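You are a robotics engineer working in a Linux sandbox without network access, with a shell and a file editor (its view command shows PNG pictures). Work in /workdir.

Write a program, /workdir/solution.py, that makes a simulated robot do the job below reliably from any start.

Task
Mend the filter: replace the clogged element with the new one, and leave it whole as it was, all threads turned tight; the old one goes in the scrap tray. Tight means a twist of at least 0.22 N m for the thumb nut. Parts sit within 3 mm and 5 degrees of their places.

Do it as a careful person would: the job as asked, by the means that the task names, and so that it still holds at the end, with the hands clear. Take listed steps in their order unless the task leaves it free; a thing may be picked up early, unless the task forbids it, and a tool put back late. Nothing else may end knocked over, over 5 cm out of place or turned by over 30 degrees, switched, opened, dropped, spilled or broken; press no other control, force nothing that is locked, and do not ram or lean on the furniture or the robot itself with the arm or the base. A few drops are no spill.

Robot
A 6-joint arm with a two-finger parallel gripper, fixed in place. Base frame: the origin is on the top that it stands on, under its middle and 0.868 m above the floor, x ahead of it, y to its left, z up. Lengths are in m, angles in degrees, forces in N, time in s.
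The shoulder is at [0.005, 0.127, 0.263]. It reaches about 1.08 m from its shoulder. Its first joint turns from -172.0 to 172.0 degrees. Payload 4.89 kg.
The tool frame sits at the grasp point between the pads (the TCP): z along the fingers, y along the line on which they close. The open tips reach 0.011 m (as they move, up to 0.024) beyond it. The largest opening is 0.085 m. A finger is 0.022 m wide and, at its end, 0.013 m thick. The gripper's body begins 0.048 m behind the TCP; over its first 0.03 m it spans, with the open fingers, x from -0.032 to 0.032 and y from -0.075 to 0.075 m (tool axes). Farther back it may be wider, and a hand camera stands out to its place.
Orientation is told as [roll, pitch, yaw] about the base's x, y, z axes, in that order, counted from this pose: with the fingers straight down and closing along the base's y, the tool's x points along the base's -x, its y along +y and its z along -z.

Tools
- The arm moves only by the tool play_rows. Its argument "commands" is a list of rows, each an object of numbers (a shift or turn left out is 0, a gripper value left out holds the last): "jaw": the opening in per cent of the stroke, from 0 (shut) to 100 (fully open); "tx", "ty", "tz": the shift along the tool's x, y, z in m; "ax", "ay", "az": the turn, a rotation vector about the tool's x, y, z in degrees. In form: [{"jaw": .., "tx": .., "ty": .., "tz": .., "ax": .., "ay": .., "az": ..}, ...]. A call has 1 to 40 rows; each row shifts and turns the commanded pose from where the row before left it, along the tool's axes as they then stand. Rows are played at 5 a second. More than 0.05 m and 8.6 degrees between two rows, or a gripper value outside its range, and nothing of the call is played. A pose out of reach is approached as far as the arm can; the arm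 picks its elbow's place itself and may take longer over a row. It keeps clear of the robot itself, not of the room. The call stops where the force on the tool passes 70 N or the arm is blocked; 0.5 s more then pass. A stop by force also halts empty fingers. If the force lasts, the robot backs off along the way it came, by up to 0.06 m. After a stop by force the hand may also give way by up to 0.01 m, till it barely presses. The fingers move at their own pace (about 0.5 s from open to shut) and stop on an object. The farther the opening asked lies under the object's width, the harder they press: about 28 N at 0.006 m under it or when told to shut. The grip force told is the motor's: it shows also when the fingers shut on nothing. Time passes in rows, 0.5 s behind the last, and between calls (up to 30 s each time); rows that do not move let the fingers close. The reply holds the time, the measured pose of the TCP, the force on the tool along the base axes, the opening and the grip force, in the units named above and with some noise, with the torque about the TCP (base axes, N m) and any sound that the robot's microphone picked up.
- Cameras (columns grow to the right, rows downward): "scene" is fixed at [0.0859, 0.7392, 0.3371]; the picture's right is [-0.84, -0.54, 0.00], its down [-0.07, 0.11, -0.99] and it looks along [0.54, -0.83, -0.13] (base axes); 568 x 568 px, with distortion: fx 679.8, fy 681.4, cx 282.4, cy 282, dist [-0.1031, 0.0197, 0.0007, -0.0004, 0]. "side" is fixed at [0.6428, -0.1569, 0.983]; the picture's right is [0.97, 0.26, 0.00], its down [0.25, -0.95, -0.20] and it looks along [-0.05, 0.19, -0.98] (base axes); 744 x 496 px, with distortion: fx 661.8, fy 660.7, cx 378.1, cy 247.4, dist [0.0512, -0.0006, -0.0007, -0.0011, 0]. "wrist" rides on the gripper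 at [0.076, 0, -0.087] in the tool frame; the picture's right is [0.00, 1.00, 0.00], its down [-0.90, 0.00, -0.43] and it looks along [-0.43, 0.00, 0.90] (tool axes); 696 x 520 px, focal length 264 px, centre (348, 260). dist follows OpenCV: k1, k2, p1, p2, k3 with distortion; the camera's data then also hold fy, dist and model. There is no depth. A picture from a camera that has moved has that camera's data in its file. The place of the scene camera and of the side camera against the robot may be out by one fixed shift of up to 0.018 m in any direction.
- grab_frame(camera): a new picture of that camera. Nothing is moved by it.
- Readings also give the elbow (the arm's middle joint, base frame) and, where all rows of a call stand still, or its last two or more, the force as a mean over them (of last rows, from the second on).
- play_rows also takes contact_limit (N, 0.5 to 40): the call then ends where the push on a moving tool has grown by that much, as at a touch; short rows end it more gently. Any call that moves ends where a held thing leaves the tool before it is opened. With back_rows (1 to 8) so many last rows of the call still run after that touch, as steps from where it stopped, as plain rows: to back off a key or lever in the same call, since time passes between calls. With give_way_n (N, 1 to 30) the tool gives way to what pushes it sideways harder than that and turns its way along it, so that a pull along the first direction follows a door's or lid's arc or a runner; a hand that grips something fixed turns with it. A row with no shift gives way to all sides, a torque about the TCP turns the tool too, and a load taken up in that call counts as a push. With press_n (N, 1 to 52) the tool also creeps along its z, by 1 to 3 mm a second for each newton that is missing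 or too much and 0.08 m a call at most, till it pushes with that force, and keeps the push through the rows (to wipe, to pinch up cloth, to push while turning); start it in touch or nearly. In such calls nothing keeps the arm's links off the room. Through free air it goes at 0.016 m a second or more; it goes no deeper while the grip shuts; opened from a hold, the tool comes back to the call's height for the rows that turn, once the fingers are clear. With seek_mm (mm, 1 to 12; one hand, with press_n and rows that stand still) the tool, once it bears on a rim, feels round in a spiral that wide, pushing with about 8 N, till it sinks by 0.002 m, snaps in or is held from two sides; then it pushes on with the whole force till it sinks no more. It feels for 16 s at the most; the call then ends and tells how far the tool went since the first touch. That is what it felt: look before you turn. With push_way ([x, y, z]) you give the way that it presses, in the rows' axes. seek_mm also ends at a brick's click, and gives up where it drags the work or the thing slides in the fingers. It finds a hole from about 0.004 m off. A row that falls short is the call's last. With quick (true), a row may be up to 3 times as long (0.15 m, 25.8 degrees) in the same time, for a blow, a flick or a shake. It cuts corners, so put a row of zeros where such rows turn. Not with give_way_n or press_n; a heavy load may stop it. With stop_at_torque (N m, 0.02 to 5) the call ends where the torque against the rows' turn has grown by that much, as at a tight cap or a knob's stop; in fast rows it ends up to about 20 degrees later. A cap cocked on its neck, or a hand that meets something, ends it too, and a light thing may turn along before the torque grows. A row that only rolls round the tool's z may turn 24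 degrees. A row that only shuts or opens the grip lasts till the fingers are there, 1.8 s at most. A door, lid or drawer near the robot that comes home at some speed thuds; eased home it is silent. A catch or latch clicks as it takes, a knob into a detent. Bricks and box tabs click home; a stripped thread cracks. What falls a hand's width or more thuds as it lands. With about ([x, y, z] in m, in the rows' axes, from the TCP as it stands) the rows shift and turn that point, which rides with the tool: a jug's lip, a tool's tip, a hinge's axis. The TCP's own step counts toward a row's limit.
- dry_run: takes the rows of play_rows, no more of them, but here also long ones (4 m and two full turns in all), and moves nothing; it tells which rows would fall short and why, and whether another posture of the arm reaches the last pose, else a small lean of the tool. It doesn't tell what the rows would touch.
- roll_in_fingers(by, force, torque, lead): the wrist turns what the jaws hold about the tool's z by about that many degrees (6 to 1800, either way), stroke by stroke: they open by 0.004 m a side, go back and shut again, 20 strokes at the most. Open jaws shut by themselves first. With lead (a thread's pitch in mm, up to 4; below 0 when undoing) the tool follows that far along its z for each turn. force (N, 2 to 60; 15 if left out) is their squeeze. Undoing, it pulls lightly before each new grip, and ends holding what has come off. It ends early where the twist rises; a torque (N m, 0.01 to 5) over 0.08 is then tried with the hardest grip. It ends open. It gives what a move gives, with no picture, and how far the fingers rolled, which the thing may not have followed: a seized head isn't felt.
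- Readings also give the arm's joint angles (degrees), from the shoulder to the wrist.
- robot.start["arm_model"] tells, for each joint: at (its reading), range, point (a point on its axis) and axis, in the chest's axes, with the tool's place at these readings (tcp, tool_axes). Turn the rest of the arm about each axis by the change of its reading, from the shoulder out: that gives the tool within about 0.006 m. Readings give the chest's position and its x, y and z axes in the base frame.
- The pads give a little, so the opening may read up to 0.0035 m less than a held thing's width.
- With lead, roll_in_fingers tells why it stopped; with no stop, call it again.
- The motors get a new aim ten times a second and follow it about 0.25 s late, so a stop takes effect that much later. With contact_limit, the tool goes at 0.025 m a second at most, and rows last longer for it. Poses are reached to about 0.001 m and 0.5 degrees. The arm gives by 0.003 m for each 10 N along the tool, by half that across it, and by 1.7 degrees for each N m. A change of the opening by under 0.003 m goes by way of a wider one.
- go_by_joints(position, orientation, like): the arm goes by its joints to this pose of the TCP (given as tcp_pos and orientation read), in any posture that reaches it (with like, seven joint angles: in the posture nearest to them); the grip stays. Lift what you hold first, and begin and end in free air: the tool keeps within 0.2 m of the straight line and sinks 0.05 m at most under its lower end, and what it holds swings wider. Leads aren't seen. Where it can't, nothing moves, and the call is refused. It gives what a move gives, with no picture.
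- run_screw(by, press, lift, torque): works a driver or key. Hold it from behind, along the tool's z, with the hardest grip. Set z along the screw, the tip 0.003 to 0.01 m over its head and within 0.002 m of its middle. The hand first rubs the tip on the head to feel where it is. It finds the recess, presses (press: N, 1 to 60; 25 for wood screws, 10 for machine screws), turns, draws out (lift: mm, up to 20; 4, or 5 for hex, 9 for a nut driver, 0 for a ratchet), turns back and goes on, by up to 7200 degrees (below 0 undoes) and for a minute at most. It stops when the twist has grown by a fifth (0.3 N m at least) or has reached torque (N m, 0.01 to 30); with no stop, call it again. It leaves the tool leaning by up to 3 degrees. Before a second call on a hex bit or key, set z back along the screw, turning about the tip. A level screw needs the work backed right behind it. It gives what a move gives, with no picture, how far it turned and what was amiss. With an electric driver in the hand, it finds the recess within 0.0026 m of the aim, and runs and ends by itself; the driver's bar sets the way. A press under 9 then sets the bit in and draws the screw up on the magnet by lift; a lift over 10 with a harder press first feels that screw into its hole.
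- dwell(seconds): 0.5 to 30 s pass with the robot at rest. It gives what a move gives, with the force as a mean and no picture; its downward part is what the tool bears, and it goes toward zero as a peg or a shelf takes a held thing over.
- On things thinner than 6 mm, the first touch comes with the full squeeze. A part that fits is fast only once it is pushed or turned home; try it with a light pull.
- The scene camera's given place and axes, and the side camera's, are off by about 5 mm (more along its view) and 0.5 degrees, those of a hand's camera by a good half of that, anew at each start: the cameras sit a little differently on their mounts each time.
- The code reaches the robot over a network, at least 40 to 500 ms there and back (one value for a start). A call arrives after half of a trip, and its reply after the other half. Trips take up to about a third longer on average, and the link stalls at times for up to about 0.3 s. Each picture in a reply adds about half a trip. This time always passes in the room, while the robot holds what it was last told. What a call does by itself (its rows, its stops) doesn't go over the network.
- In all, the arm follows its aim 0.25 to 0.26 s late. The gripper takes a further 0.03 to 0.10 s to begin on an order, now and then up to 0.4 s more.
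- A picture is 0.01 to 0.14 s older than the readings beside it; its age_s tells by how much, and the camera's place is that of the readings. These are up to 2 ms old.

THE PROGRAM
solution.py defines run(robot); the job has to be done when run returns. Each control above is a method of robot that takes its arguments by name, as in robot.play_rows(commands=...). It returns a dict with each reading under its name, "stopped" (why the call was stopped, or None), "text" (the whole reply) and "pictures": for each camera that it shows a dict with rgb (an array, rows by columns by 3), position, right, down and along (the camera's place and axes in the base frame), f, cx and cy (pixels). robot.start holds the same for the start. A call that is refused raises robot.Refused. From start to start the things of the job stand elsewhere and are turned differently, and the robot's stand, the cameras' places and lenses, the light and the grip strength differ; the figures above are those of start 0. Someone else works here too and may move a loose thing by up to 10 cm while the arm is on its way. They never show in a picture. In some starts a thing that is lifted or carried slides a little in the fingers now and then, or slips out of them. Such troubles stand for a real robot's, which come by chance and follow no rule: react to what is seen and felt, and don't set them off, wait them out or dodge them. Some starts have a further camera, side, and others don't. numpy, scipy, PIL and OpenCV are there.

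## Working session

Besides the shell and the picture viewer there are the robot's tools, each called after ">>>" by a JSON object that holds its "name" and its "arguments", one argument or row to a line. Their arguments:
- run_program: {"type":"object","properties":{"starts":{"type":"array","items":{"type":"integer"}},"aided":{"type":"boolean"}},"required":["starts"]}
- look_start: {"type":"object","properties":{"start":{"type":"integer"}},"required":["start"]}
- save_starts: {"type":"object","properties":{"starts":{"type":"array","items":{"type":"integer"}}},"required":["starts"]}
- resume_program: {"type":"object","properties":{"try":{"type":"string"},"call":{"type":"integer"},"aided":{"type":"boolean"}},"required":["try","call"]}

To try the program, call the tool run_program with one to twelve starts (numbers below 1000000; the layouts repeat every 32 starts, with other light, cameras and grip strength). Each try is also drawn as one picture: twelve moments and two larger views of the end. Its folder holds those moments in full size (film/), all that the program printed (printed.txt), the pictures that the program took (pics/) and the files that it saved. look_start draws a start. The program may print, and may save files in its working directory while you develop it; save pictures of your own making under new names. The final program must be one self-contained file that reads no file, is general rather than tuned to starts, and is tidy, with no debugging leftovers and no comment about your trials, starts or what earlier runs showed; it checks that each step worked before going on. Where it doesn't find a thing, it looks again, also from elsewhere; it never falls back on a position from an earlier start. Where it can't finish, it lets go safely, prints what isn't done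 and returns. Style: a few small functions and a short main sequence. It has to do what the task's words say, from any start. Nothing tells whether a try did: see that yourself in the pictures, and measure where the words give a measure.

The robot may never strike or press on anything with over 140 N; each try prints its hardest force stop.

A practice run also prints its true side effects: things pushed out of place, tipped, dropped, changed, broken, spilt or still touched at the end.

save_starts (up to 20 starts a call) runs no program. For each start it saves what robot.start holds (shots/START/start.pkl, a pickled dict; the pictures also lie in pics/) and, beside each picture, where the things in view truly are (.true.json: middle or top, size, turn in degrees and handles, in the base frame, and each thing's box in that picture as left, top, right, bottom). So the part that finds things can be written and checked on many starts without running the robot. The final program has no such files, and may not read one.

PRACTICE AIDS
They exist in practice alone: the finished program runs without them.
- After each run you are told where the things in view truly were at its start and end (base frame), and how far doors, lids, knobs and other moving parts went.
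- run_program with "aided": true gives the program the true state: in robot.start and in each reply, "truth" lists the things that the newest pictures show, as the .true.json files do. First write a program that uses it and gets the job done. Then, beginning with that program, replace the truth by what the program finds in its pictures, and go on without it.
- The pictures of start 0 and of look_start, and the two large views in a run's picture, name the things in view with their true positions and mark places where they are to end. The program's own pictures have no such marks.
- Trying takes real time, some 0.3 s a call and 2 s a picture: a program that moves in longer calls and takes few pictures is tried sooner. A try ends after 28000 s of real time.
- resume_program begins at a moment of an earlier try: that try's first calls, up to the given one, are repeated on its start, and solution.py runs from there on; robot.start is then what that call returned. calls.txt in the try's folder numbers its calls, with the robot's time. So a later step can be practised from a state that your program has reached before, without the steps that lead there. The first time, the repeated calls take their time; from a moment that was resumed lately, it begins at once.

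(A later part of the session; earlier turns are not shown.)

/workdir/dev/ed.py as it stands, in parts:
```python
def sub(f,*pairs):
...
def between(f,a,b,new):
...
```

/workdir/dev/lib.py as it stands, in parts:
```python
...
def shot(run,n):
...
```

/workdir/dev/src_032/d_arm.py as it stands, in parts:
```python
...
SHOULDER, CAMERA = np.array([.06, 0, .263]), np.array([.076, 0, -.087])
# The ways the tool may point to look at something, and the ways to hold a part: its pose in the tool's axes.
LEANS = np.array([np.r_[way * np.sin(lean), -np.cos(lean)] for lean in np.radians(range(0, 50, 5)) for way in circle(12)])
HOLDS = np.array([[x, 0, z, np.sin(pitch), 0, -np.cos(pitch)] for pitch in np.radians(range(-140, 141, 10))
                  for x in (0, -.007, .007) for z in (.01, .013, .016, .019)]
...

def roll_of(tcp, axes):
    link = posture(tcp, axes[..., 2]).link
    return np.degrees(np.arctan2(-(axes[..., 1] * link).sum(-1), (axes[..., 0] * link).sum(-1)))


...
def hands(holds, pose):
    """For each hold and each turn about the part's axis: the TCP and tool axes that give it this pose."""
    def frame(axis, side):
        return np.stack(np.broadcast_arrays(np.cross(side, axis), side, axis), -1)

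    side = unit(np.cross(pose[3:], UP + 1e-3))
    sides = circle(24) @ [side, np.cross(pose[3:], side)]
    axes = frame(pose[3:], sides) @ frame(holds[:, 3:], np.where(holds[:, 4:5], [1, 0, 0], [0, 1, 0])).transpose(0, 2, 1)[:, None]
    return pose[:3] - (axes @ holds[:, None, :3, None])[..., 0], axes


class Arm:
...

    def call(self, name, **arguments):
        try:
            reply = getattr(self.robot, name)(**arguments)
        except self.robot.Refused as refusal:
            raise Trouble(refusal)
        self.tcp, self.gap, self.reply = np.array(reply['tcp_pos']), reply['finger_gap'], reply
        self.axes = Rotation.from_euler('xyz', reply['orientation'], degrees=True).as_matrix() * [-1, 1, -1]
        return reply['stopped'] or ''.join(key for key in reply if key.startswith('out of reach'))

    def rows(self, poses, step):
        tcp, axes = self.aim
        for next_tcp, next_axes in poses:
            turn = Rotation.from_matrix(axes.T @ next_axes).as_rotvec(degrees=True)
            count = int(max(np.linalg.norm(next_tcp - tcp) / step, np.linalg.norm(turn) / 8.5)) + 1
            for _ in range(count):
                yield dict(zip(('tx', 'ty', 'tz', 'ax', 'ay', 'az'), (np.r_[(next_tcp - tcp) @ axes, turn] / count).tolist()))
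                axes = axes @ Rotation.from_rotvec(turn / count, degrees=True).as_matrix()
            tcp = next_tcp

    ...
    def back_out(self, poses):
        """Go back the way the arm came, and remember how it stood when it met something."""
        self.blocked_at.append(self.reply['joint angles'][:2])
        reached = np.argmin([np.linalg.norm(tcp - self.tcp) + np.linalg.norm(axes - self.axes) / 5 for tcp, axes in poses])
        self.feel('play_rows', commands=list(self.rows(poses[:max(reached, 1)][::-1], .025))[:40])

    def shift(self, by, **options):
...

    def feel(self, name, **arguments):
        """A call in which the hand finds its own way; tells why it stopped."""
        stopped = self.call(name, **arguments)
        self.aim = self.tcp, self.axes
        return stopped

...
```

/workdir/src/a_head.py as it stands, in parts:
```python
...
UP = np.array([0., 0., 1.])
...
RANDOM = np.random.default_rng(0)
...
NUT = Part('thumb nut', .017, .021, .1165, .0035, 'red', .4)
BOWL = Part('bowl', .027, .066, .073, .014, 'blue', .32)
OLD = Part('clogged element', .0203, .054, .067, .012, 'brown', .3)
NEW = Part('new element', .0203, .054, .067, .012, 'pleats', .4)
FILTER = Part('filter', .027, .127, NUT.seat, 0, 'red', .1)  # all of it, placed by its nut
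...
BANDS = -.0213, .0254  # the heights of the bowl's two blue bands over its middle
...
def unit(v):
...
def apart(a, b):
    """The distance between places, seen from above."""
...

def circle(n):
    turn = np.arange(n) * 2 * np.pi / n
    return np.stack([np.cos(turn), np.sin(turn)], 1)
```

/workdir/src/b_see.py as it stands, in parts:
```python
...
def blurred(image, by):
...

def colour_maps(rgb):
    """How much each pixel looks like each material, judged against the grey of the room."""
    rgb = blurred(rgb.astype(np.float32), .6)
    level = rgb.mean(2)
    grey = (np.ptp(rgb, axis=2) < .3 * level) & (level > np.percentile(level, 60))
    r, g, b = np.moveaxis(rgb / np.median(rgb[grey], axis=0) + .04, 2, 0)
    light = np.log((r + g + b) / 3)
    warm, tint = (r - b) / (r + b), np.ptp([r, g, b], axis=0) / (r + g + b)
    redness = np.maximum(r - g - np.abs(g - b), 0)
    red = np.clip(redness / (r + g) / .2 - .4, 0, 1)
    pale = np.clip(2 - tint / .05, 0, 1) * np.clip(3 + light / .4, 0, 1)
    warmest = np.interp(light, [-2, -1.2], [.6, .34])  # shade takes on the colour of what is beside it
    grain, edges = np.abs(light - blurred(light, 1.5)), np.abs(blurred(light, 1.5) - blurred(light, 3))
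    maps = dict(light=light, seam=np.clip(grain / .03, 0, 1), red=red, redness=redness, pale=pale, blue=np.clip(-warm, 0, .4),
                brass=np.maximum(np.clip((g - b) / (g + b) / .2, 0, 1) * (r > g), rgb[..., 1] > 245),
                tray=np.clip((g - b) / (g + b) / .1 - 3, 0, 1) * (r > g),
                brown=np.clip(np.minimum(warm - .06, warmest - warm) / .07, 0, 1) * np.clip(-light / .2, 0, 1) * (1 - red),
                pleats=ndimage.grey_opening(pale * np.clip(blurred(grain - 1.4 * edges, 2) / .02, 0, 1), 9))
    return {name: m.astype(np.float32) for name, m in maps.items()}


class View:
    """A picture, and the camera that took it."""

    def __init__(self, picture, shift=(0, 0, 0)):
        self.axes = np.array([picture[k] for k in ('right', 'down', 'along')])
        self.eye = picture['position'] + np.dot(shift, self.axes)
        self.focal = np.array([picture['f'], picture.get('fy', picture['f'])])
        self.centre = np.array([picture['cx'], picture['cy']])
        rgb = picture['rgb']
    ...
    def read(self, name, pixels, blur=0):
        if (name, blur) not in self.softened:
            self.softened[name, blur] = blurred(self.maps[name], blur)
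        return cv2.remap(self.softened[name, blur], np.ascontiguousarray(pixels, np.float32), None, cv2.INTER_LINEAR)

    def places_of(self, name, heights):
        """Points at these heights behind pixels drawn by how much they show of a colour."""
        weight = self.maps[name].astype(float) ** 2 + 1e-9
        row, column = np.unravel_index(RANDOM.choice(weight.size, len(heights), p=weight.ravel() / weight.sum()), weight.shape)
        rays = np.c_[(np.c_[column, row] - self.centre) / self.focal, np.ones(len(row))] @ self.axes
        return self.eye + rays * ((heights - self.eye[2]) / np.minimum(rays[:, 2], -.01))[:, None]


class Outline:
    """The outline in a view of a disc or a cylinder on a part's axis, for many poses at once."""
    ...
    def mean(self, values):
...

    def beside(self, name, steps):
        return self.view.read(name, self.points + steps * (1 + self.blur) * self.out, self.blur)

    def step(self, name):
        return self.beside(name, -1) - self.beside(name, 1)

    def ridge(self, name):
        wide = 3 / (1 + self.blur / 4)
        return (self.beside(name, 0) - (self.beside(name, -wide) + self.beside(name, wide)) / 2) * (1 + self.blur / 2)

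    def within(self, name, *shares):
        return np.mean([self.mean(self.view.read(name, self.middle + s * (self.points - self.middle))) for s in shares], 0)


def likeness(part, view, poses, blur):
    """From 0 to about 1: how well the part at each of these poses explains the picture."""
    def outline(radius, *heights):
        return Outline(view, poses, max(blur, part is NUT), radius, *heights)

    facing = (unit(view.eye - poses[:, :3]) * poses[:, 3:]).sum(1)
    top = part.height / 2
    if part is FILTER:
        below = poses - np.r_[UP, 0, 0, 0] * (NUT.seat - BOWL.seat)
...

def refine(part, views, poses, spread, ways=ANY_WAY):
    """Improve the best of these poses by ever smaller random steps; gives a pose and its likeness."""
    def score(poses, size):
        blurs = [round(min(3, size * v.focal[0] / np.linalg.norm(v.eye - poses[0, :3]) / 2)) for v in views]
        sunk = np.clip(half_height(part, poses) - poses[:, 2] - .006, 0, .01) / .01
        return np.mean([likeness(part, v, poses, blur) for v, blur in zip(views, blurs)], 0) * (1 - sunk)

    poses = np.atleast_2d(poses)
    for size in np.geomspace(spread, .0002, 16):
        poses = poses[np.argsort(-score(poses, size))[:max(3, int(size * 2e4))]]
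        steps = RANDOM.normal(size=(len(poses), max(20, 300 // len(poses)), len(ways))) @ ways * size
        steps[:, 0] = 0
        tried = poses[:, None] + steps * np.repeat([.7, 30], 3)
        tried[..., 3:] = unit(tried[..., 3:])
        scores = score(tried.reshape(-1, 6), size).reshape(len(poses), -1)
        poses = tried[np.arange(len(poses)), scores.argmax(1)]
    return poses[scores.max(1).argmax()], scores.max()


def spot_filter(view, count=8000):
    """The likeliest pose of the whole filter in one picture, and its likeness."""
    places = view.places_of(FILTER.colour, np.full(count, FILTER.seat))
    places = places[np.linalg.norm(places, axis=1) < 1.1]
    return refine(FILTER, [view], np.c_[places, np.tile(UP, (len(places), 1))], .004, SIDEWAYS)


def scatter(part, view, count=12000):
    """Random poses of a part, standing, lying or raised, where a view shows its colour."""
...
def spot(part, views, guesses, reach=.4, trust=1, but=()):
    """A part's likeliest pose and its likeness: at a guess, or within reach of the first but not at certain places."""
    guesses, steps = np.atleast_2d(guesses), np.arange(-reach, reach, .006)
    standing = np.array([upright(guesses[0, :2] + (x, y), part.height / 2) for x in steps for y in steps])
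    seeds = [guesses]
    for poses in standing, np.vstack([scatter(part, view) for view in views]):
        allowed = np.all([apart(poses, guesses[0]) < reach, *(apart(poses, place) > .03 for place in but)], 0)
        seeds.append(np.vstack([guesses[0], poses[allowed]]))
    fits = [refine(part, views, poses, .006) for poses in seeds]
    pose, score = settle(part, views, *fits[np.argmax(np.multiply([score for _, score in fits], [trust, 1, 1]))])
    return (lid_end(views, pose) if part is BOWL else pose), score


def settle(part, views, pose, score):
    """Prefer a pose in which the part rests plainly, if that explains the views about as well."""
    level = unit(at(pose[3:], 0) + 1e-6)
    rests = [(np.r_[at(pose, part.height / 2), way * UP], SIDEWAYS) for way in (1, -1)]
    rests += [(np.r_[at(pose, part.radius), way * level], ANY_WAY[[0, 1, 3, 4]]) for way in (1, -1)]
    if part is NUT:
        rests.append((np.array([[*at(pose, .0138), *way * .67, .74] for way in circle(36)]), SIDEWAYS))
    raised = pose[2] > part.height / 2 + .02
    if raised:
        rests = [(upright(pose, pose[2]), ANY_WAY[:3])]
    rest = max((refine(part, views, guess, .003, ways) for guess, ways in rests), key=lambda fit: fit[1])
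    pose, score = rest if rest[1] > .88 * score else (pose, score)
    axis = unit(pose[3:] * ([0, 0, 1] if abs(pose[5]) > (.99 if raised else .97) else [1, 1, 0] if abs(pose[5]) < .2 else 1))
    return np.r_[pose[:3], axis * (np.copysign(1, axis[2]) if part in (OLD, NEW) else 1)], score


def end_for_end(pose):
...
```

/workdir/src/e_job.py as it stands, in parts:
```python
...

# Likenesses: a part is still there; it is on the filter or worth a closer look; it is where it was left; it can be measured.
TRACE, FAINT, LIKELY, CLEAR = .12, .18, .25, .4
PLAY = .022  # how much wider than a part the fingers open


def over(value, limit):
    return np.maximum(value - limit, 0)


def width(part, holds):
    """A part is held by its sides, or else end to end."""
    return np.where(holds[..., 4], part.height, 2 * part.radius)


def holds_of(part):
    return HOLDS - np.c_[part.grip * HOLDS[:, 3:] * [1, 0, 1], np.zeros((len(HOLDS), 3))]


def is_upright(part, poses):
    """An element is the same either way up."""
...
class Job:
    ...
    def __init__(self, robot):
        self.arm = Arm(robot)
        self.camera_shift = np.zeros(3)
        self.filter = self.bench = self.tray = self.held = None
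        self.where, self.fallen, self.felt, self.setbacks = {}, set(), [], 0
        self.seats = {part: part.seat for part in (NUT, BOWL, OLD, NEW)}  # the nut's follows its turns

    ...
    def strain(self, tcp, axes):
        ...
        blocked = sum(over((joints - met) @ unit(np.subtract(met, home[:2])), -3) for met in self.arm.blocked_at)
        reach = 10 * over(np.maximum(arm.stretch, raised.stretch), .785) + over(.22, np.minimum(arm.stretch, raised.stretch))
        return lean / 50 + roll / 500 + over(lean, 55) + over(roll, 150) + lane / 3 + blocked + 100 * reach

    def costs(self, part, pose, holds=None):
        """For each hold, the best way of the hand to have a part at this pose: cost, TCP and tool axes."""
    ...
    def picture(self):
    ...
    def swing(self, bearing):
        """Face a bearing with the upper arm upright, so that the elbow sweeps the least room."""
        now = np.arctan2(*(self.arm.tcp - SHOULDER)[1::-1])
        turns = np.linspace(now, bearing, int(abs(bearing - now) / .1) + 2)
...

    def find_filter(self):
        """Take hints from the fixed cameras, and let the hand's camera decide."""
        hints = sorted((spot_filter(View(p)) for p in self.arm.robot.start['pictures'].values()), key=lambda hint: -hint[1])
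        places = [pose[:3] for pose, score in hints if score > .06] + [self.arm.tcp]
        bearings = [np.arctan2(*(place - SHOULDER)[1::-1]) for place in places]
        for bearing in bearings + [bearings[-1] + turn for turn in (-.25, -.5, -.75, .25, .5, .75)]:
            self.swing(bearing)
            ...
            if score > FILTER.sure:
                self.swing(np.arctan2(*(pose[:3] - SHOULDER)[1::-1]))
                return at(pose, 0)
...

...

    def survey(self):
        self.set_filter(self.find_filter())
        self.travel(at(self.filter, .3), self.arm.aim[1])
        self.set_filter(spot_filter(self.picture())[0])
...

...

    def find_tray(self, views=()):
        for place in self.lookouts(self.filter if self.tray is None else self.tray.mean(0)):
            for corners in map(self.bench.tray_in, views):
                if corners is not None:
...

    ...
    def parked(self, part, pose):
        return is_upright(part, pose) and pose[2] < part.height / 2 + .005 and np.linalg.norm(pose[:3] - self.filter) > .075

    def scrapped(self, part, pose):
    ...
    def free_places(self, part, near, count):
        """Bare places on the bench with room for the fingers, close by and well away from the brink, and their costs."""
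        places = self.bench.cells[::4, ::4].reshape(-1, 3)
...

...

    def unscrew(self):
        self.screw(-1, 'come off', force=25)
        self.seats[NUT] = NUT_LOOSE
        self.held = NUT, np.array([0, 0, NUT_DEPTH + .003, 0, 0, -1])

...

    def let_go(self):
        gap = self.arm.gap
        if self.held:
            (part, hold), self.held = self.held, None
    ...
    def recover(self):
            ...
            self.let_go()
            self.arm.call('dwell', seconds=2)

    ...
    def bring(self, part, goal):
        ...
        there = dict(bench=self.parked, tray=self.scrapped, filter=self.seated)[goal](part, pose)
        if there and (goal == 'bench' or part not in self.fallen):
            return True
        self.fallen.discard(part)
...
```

View /workdir/dev/o.png

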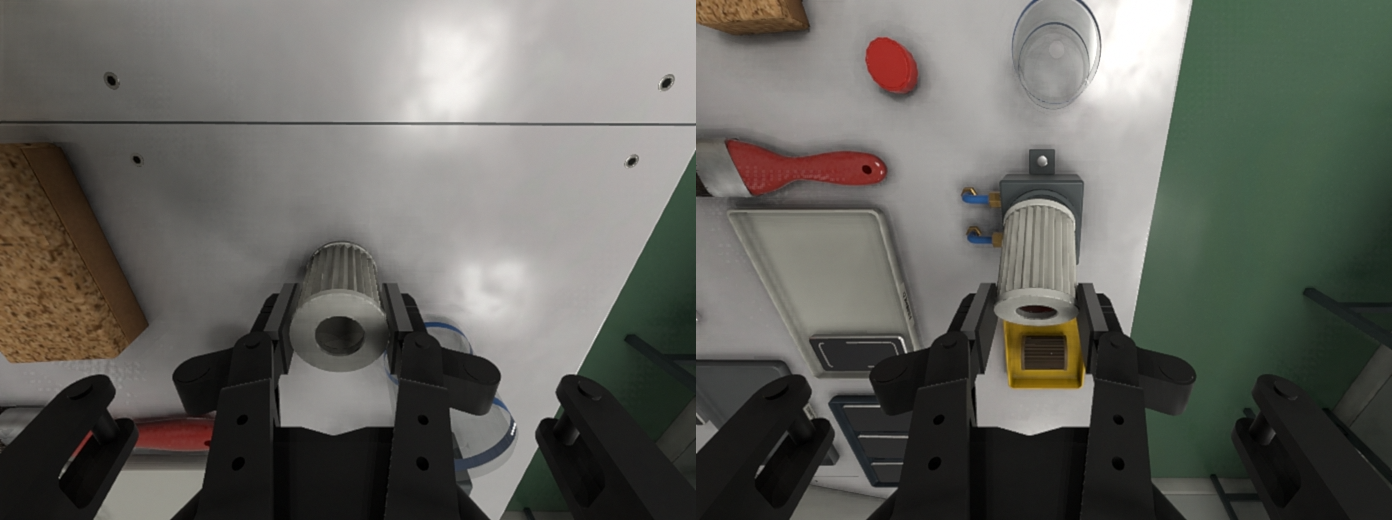

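```bash
cd /workdir; grep -A16 "^ 135 " runs/033_start179/log.txt | cut -c1-230; grep -h "FIT correct_hold" runs/0[23]*/log.txt | grep -E "\[-?0.0, -?0.0, " | python -c "
import sys,re,numpy as np
for l in sys.stdin:
    m=re.match(r'FIT correct_hold (.*?) \[\d+\] (\[.*?\]) ([\d.]+) err (\[.*?\]) tilt (\d+)/(\d+)',l)
    if m and m[5]=='0' and (abs(eval(m[4])[2])>3.5 or float(m[3])<.4): print(l.strip()[17:])
"
```

```text
 135 play  2 t 545.4 [0.5138, 0.0279, 0.0473] [0.0, 0.0, 0.1] F [0.1, -0.3, 0.4] 0.02 gap 0.0418 j [-13.5, 24.8, -13.6]   
FIT correct_hold new element [136] [0.3, 0.0, 0.0] 0.7 err [-0.0, -1.1, 0.2] tilt 0/0
PICK ('new element', [0.0, 0.0, 0.1], 'hold', [0.001, -0.0, 0.02, 0.0, 0.0, -1.0], 'err [-0.0, -1.1, 0.2] tilt 0/0')
 137 play  12 t 549.1 [0.7001, 0.0837, 0.1765] [-0.2, 0.0, 0.2] F [-1.2, 0.2, 0.3] 0.02 gap 0.0408 j [-4.5, 28.8, -4.6]   
FIT correct_hold new element [138] [0.0, 0.0, 8.8] 0.21 err [12.3, -0.4, 24.2] tilt 0/33
 139 play  1 t 550.7 [0.7007, 0.0843, 0.176] [-0.2, -0.1, 0.2] F [-1.5, -0.7, 0.6] 0.0 gap 0.0408 j [-4.4, 28.9, -4.5]   
 140 play {'contact_limit': 4} 26 t 552.0 [0.7004, 0.0836, 0.1716] [-0.2, -0.2, 0.1] F [-0.2, 0.9, 0.4] 0.02 gap 0.0399 j [-4.4, 29.3, -4.5]   stopped in row 3: the force on the tool changed by as much as was asked; the commanded 
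 141 play {'press_n': 8, 'seek_mm': 4, 'push_way': [0.003490651415223732, 0.003490630148980776, 0.9999878153526974]} 8 t 555.8 [0.695, 0.0858, 0.1606] [0.8, 3.0, 0.2] F [-0.5, 0.3, 0.0] 0.02 gap 0.0399 j [-4.5, 30.5, -4.6]   stopp
TROUBLE in put the new element does not go down
TROUBLE in bring the new element does not go down
 142 play {'contact_limit': 20} 4 t 559.0 [0.6939, 0.0872, 0.1778] [0.8, 3.0, 0.2] F [0.0, 0.1, -0.4] 0.0 gap 0.0399 j [-4.4, 29.2, -4.5]   
 143 play  8 t 561.3 [0.7739, -0.015, 0.0908] [0.4, -0.2, -15.0] F [-0.6, 0.3, 0.0] 0.01 gap 0.0399 j [-12.2, 43.2, 2.8]   
 144 play {'contact_limit': 4} 14 t 563.5 [0.774, -0.0181, 0.0673] [0.2, -0.1, -15.1] F [0.7, 0.7, 0.9] 0.01 gap 0.0399 j [-12.5, 45.1, 2.6]   stopped in row 7: the force on the tool changed by as much as was asked; the commanded 
TROUBLE in put something is in the way of the new element
 145 play {'contact_limit': 4} 12 t 564.7 [0.7744, -0.0181, 0.067] [0.2, -0.1, -15.1] F [0.2, 0.1, 0.3] 0.0 gap 0.0397 j [-12.5, 45.2, 2.6]   stopped in row 2: the force on the tool changed by as much as was asked; the commanded p
 146 play  2 t 566.0 [0.773, -0.0207, 0.067] [0.2, -0.1, -15.1] F [-1.2, -0.8, 0.1] 0.0 gap 0.0627 j [-12.5, 45.2, 2.5]   
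 147 play  3 t 567.2 [0.7742, -0.0185, 0.148] [0.2, -0.1, -15.1] F [-0.7, -0.8, 0.3] -0.01 gap 0.0627 j [-12.5, 38.7, 2.5]   
clogged element [102] [0.0, 0.0, -0.3] 0.01 err [-1.0, 0.7, 0.0] tilt 0/0
clogged element [191] [0.0, 0.0, -0.8] 0.23 err [-0.3, 0.6, 0.4] tilt 0/0
clogged element [98] [0.0, 0.0, 0.4] 0.38 err [0.0, 1.1, -0.7] tilt 0/0
bowl [400] [0.0, 0.0, -1.0] 0.38 err [0.5, 0.9, 0.2] tilt 0/178
thumb nut [86] [0.0, 0.0, 1.0] 0.33 err [-0.1, 0.7, 0.4] tilt 0/1
clogged element [76] [0.0, 0.0, -0.5] 0.15 err [-1.4, -0.3, -0.2] tilt 0/1
new element [138] [0.0, 0.0, 8.8] 0.21 err [12.3, -0.4, 24.2] tilt 0/33
thumb nut [163] [0.6, 0.2, 0.0] 0.37 err [-0.0, 0.0, -0.6] tilt 0/1
```

```bash
cd /workdir; cp -r src dev/src_033; cat > dev/e1.py <<'EOF'
exec(open('dev/ed.py').read())
sub('src/a_head.py','''def circle(n):''','''def over(value, limit):
    return np.maximum(value - limit, 0)


def ramp(value, none, full):
    """From 0 to 1, as a value goes from one limit to the other."""
    return np.clip((value - none) / (full - none), 0, 1)


def circle(n):''')
between('src/b_see.py','def colour_maps','class View','''def balanced(rgb):
    """A picture's red, green and blue, measured against the grey of the room."""
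    rgb = blurred(rgb.astype(np.float32), .6)
    level = rgb.mean(2)
    bright = rgb[level >= np.percentile(level, 60)]
    tint = np.ptp(bright, axis=1) / bright.mean(1)
    return np.moveaxis(rgb / np.median(bright[tint <= max(.3, tint.min())], axis=0) + .04, 2, 0)


def colour_maps(rgb):
    """How much each pixel looks like each material."""
    r, g, b = balanced(rgb)
    light, tint = np.log((r + g + b) / 3), np.ptp([r, g, b], axis=0) / (r + g + b)
    warm, yellow, redness = (r - b) / (r + b), (g - b) / (g + b) * (r > g), over(r - g, np.abs(g - b))
    warmest = np.interp(light, [-2, -1.2], [.6, .34])  # shade takes on the colour of what is beside it
    grain, edges = np.abs(light - blurred(light, 1.5)), np.abs(blurred(light, 1.5) - blurred(light, 3))
    red, pale = ramp(redness / (r + g), .08, .28), ramp(tint, .1, .05) * ramp(light, -1.2, -.8)
    maps = dict(light=light, red=red, redness=redness, pale=pale,
                blue=np.clip(-warm, 0, .4),
                seam=ramp(grain, 0, .03),
                tray=ramp(yellow, .3, .4),
                brass=np.maximum(ramp(yellow, 0, .2), blurred(rgb[..., 1], .6) > 245),
                brown=ramp(np.minimum(warm - .06, warmest - warm), 0, .07) * ramp(light, 0, -.2) * (1 - red),
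                pleats=ndimage.grey_opening(pale * ramp(blurred(grain - 1.4 * edges, 2), 0, .02), 9))
    return {name: m.astype(np.float32) for name, m in maps.items()}


''')
sub('src/b_see.py',
'''        return cv2.remap(self.softened[name, blur], np.ascontiguousarray(pixels, np.float32), None, cv2.INTER_LINEAR)
''','''        pixels = np.ascontiguousarray(pixels, np.float32)
        return cv2.remap(self.softened[name, blur], pixels, None, cv2.INTER_LINEAR)
''',
'''        row, column = np.unravel_index(RANDOM.choice(weight.size, len(heights), p=weight.ravel() / weight.sum()), weight.shape)
''','''        drawn = RANDOM.choice(weight.size, len(heights), p=weight.ravel() / weight.sum())
        row, column = np.unravel_index(drawn, weight.shape)
''',
'''    def beside(self, name, steps):
''','''    def beside(self, name, steps):
        """A colour map, read so many steps outside the outline."""
''',
'''    def step(self, name):
''','''    def step(self, name):
        """How much more of a colour there is just inside than just outside."""
''',
'''    def ridge(self, name):
        wide = 3 / (1 + self.blur / 4)
        return (self.beside(name, 0) - (self.beside(name, -wide) + self.beside(name, wide)) / 2) * (1 + self.blur / 2)
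''','''    def ridge(self, name):
        """How much more of a colour there is on the outline than on both its sides."""
        wide = 3 / (1 + self.blur / 4)
        sides = (self.beside(name, -wide) + self.beside(name, wide)) / 2
        return (self.beside(name, 0) - sides) * (1 + self.blur / 2)
''',
'''        return np.mean([self.mean(self.view.read(name, self.middle + s * (self.points - self.middle))) for s in shares], 0)
''','''        """The mean of a colour on shrunken copies of the outline."""
        rings = [self.middle + share * (self.points - self.middle) for share in shares]
        return np.mean([self.mean(self.view.read(name, ring)) for ring in rings], 0)
''',
'''    places = places[np.linalg.norm(places, axis=1) < 1.1]
''','''    far = np.linalg.norm(places, axis=1)
    places = places[far <= max(1.1, far.min())]
''',
'''    pose, score = rest if rest[1] > .88 * score else (pose, score)
    axis = unit(pose[3:] * ([0, 0, 1] if abs(pose[5]) > (.99 if raised else .97) else [1, 1, 0] if abs(pose[5]) < .2 else 1))
    return np.r_[pose[:3], axis * (np.copysign(1, axis[2]) if part in (OLD, NEW) else 1)], score
''','''    pose, score = rest if rest[1] > .88 * score else (pose, score)
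    plumb, flat = abs(pose[5]) > (.99 if raised else .97), abs(pose[5]) < .2
    axis = unit(pose[3:] * ([0, 0, 1] if plumb else [1, 1, 0] if flat else 1))
    return np.r_[pose[:3], axis * (np.copysign(1, axis[2]) if part in (OLD, NEW) else 1)], score
''',
'''    """A part's likeliest pose and its likeness: at a guess, or within reach of the first but not at certain places."""''',
'''    """A part's likeliest pose and its likeness: at a guess, or within reach of the first but at none of but."""''')
between('src/b_see.py','def likeness','def refine','''def facing(view, poses):
    """From 1 where the camera looks straight at a part's top, to -1 where it looks at its bottom."""
    return (unit(view.eye - poses[:, :3]) * poses[:, 3:]).sum(1)


def nut_likeness(view, poses, blur):
    """A red knob that stands alone, with a round seam on top and a brass collar below."""
    top = NUT.height / 2
    knob = Outline(view, poses, max(blur, 1), NUT.radius, top - .013, top - .001)
    collar = Outline(view, poses, max(blur, 1), .009, -top, -top + .003)
    lid = Outline(view, poses, blur, .0152, top - .0005)
    inner = lid.beside('red', 4) ** 2
    seam = lid.mean(inner * lid.beside('seam', 0)) / (lid.mean(inner) + .05)
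    brass = (1 - collar.within('red', .5, .85)) * (.4 + .6 * collar.within('brass', .5, .85))
    face = np.where(facing(view, poses) < .35, brass, knob.within('red', .15, .35, .55) ** 2 * (.55 + .65 * seam))
    alone = 1 - knob.beside('red', 2.5)
    edge = knob.mean(np.tanh(knob.step('redness') / .3) * alone) * knob.mean(alone) ** 2
    return edge * (.1 + .4 * knob.within('red', .8) + .6 * face)


def bowl_likeness(view, poses, blur):
    """The bowl is clear but for its two dark blue bands."""
    bands = [Outline(view, poses, blur, .0282, height) for height in BANDS]
    blue = [band.mean(np.tanh(band.ridge('blue') / .04)) for band in bands]
    dark = sum(band.mean(np.tanh(-band.ridge('light') / .2)) for band in bands)
    return np.sqrt(np.prod(np.maximum(blue, 1e-3), 0)) * (.7 + .3 * dark)


def element_likeness(part, view, poses, blur):
    """A tube with a dark bore: brown if it is clogged, else pale and pleated."""
    top, faces = part.height / 2, facing(view, poses)
    end, end_on = np.sign(faces)[:, None, None] * top, ramp(np.abs(faces), 0, .67)
    body, hole = Outline(view, poses, blur, part.radius, -top, top), Outline(view, poses, blur, .01, end)
    bore = end_on * hole.mean(np.tanh(-hole.step('light') / .6))
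    if part is OLD:
        alone = 1 - body.mean(body.beside('brown', 3))
        return body.mean(body.step('brown')) * alone * body.within('brown', .6, .85) * (1 + .3 * bore)
    cap = Outline(view, poses, blur, part.radius, end)
    edges = sum(line.mean(np.tanh(np.abs(line.step('light')) / .1)) for line in (body, cap)) / 2
    return edges * body.within('pale', .7, .9) * (.3 + bore + 1.5 * (1 - end_on) * body.within('pleats', .3, .6))


def likeness(part, view, poses, blur):
    """From 0 to about 1: how well the part at each of these poses explains the picture."""
    if part is FILTER:
        below = poses - np.r_[UP, 0, 0, 0] * (NUT.seat - BOWL.seat)
        return nut_likeness(view, poses, blur) * np.sqrt(bowl_likeness(view, below, blur))
    if part in (OLD, NEW):
        return element_likeness(part, view, poses, blur)
    return (nut_likeness if part is NUT else bowl_likeness)(view, poses, blur)


''')
sub('src/d_arm.py',
'''# The ways the tool may point to look at something, and the ways to hold a part: its pose in the tool's axes.
LEANS = np.array([np.r_[way * np.sin(lean), -np.cos(lean)] for lean in np.radians(range(0, 50, 5)) for way in circle(12)])
''','''ROW_KEYS = 'tx', 'ty', 'tz', 'ax', 'ay', 'az'
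# The ways the tool may point to look at something.
LEANS = np.array([np.r_[way * np.sin(lean), -np.cos(lean)]
                  for lean in np.radians(range(0, 50, 5)) for way in circle(12)])
# The ways to hold a part, as its pose in the tool's axes; the last two are end to end.
''',
'''    axes = frame(pose[3:], sides) @ frame(holds[:, 3:], np.where(holds[:, 4:5], [1, 0, 0], [0, 1, 0])).transpose(0, 2, 1)[:, None]
''','''    in_tool = frame(holds[:, 3:], np.where(holds[:, 4:5], [1, 0, 0], [0, 1, 0]))
    axes = frame(pose[3:], sides) @ in_tool.transpose(0, 2, 1)[:, None]
''',
'''dict(zip(('tx', 'ty', 'tz', 'ax', 'ay', 'az'), (np''','''dict(zip(ROW_KEYS, (np''',
'''        reached = np.argmin([np.linalg.norm(tcp - self.tcp) + np.linalg.norm(axes - self.axes) / 5 for tcp, axes in poses])
        self.feel('play_rows', commands=list(self.rows(poses[:max(reached, 1)][::-1], .025))[:40])
''','''        away = [np.linalg.norm(tcp - self.tcp) + np.linalg.norm(axes - self.axes) / 5 for tcp, axes in poses]
        passed = poses[:max(np.argmin(away), 1)]
        self.feel('play_rows', commands=list(self.rows(passed[::-1], .025))[:40])
''',
'''def roll_of(tcp, axes):
''','''def roll_of(tcp, axes):
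    """What the last joint reads at this pose."""
''',
'''    def call(self, name, **arguments):
''','''    def call(self, name, **arguments):
        """Use one of the robot's controls and note its readings; tells why it stopped."""
''',
'''    def rows(self, poses, step):
''','''    def rows(self, poses, step):
        """The rows that lead from the commanded pose through these poses."""
''',
'''    def feel(self, name, **arguments):
        """A call in which the hand finds its own way; tells why it stopped."""''','''    def feel(self, name, **arguments):
        """A call after which the commanded pose is wherever the hand got to; tells why it stopped."""''')
sub('src/e_job.py',
'''# Likenesses: a part is still there; it is on the filter or worth a closer look; it is where it was left; it can be measured.
TRACE, FAINT, LIKELY, CLEAR = .12, .18, .25, .4
PLAY = .022  # how much wider than a part the fingers open


def over(value, limit):
    return np.maximum(value - limit, 0)
''','''TRACE = .12  # the likeness from which a part that was just seen is still there,
FAINT = .18  # from which it is on the filter, or worth a closer look,
LIKELY = .25  # from which it is where it was left,
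CLEAR = .4  # and from which it can be measured
PLAY = .022  # how much wider than a part the fingers open
''',
'''def holds_of(part):
''','''def holds_of(part):
    """The ways to hold a part, with the pads where they bear best."""
''',
'''        reach = 10 * over(np.maximum(arm.stretch, raised.stretch), .785) + over(.22, np.minimum(arm.stretch, raised.stretch))
''','''        stretch = np.stack([arm.stretch, raised.stretch])
        reach = 10 * over(stretch.max(0), .785) + over(.22, stretch.min(0))
''',
'''        hints = sorted((spot_filter(View(p)) for p in self.arm.robot.start['pictures'].values()), key=lambda hint: -hint[1])
        places = [pose[:3] for pose, score in hints if score > .06] + [self.arm.tcp]
        bearings = [np.arctan2(*(place - SHOULDER)[1::-1]) for place in places]
''','''        hints = [spot_filter(View(picture)) for picture in self.arm.robot.start['pictures'].values()]
        places = [pose[:3] for pose, score in sorted(hints, key=lambda hint: -hint[1]) if score > .06]
        bearings = [bearing_of(place) for place in places + [self.arm.tcp]]
''',
"self.swing(np.arctan2(*(pose[:3] - SHOULDER)[1::-1]))","self.swing(bearing_of(pose))",
"now = np.arctan2(*(self.arm.tcp - SHOULDER)[1::-1])","now = bearing_of(self.arm.tcp)",
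'''def width(part, holds):''','''def bearing_of(place):
    return np.arctan2(place[1] - SHOULDER[1], place[0] - SHOULDER[0])


def width(part, holds):''',
'''        return is_upright(part, pose) and pose[2] < part.height / 2 + .005 and np.linalg.norm(pose[:3] - self.filter) > .075
''','''        return is_upright(part, pose) and pose[2] < part.height / 2 + .005 and apart(pose, self.filter) > .07
''',
'''"""Bare places on the bench with room for the fingers, close by and well away from the brink, and their costs."""''',
'''"""Bare places with room for the fingers, close by and well away from the brink, and their costs."""''',
'''            self.arm.call('dwell', seconds=2)''','''            self.arm.call('dwell', seconds=2)  # a fallen part can only be measured at rest''',
'''        if there and (goal == 'bench' or part not in self.fallen):
''','''        if there and (goal == 'bench' or part not in self.fallen):  # what fell into place is put there properly
''',
'''    def survey(self):
''','''    def survey(self):
        """Find the filter, the free room around it and the tray, and where to look for the new element."""
''',
'''    def unscrew(self):
''','''    def unscrew(self):
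        """Undo the nut; that ends with it in the fingers."""
''',
'''    def let_go(self):
''','''    def let_go(self):
        """Open just enough, and rise clear."""
''',
'''    def find_tray(self, views=()):
''','''    def find_tray(self, views=()):
        """Note where the tray stands in these views, else look for it."""
''',
'''        self.where, self.fallen, self.felt, self.setbacks = {}, set(), [], 0
''','''        self.where = {}  # each part's pose, as it was last seen or left
        self.felt = []  # obstacles that the fingers have met
        self.fallen, self.setbacks = set(), 0
''',
'''        self.filter = self.bench = self.tray = self.held = None
''','''        self.filter = self.bench = self.tray = None
        self.held = None  # the part in the fingers, and its hold
''')
EOF
python dev/e1.py; dev/build.sh; awk 'length>118 {print NR": "length": "$0}' solution.py
cat > dev/t41.py <<'EOF'
exec(open('dev/lib.py').read())
old={}
for f in sorted(glob.glob('dev/src_033/[a-x]_*.py')): exec(compile(open(f).read(),f,'exec'),old)
for run,n in (('033_start179',231),('033_start179',208),('033_start179',122),('033_start179',151),('033_start181',14)):
    p,v,T=shot(run,n); v0=old['View'](p); v=View(p)
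    print({k:float(np.abs(v.maps[k]-v0.maps[k]).mean().round(5)) for k in v.maps})
    for part,nm in ((NUT,'NUT'),(BOWL,'BOWL'),(OLD,'OLD'),(NEW,'NEW'),(FILTER,'FILTER')):
        poses=scatter(part,v,3000)
        print([float(np.abs(likeness(part,v,poses,b)-old['likeness'](old[nm],v0,poses,b)).max().round(4)) for b in (0,2)],end=' ')
    print()
EOF
python dev/t41.py
```

```text
964 solution.py
763: 120:         """Poses to leave a part in, each with a demerit: the cost of its place and of the moves left to stand it up."""
811: 119:         """Turn the nut stroke by stroke, with the fingers kept level with it, till that stops for the reason given."""
{'light': 0.0, 'red': 0.0, 'redness': 0.0, 'pale': 0.0, 'blue': 0.0, 'seam': 0.0, 'tray': 0.0, 'brass': 0.0, 'brown': 0.0, 'pleats': 0.0}
[0.0, 0.0] [0.0, 0.0] [0.0, 0.0] [0.0003, 0.0007] [0.0, 0.0] 
{'light': 0.0, 'red': 0.0, 'redness': 0.0, 'pale': 0.0, 'blue': 0.0, 'seam': 0.0, 'tray': 0.0, 'brass': 4.999999873689376e-05, 'brown': 0.0, 'pleats': 0.0}
[0.0, 0.0] [0.0, 0.0] [0.0, 0.0002] [0.0023, 0.0031] [0.0, 0.0] 
{'light': 0.0, 'red': 0.0, 'redness': 0.0, 'pale': 0.0, 'blue': 0.0, 'seam': 0.0, 'tray': 0.0, 'brass': 4.999999873689376e-05, 'brown': 0.0, 'pleats': 0.0}
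[0.0, 0.0] [0.0, 0.0] [0.0, 0.0002] [0.0016, 0.0021] [0.0, 0.0] 
{'light': 0.0, 'red': 0.0, 'redness': 0.0, 'pale': 0.0, 'blue': 0.0, 'seam': 0.0, 'tray': 0.0, 'brass': 0.00026000000070780516, 'brown': 0.0, 'pleats': 0.0}
[0.0, 0.0] [0.0, 0.0] [0.0, 0.0] [0.0019, 0.0025] [0.0, 0.0] 
{'light': 0.0, 'red': 0.0, 'redness': 0.0, 'pale': 0.0, 'blue': 0.0, 'seam': 0.0, 'tray': 0.0, 'brass': 0.0002099999983329326, 'brown': 0.0, 'pleats': 0.0}
[0.0, 0.0] [0.0, 0.0] [0.0, 0.0] [0.0002, 0.0004] [0.0, 0.0] 
```

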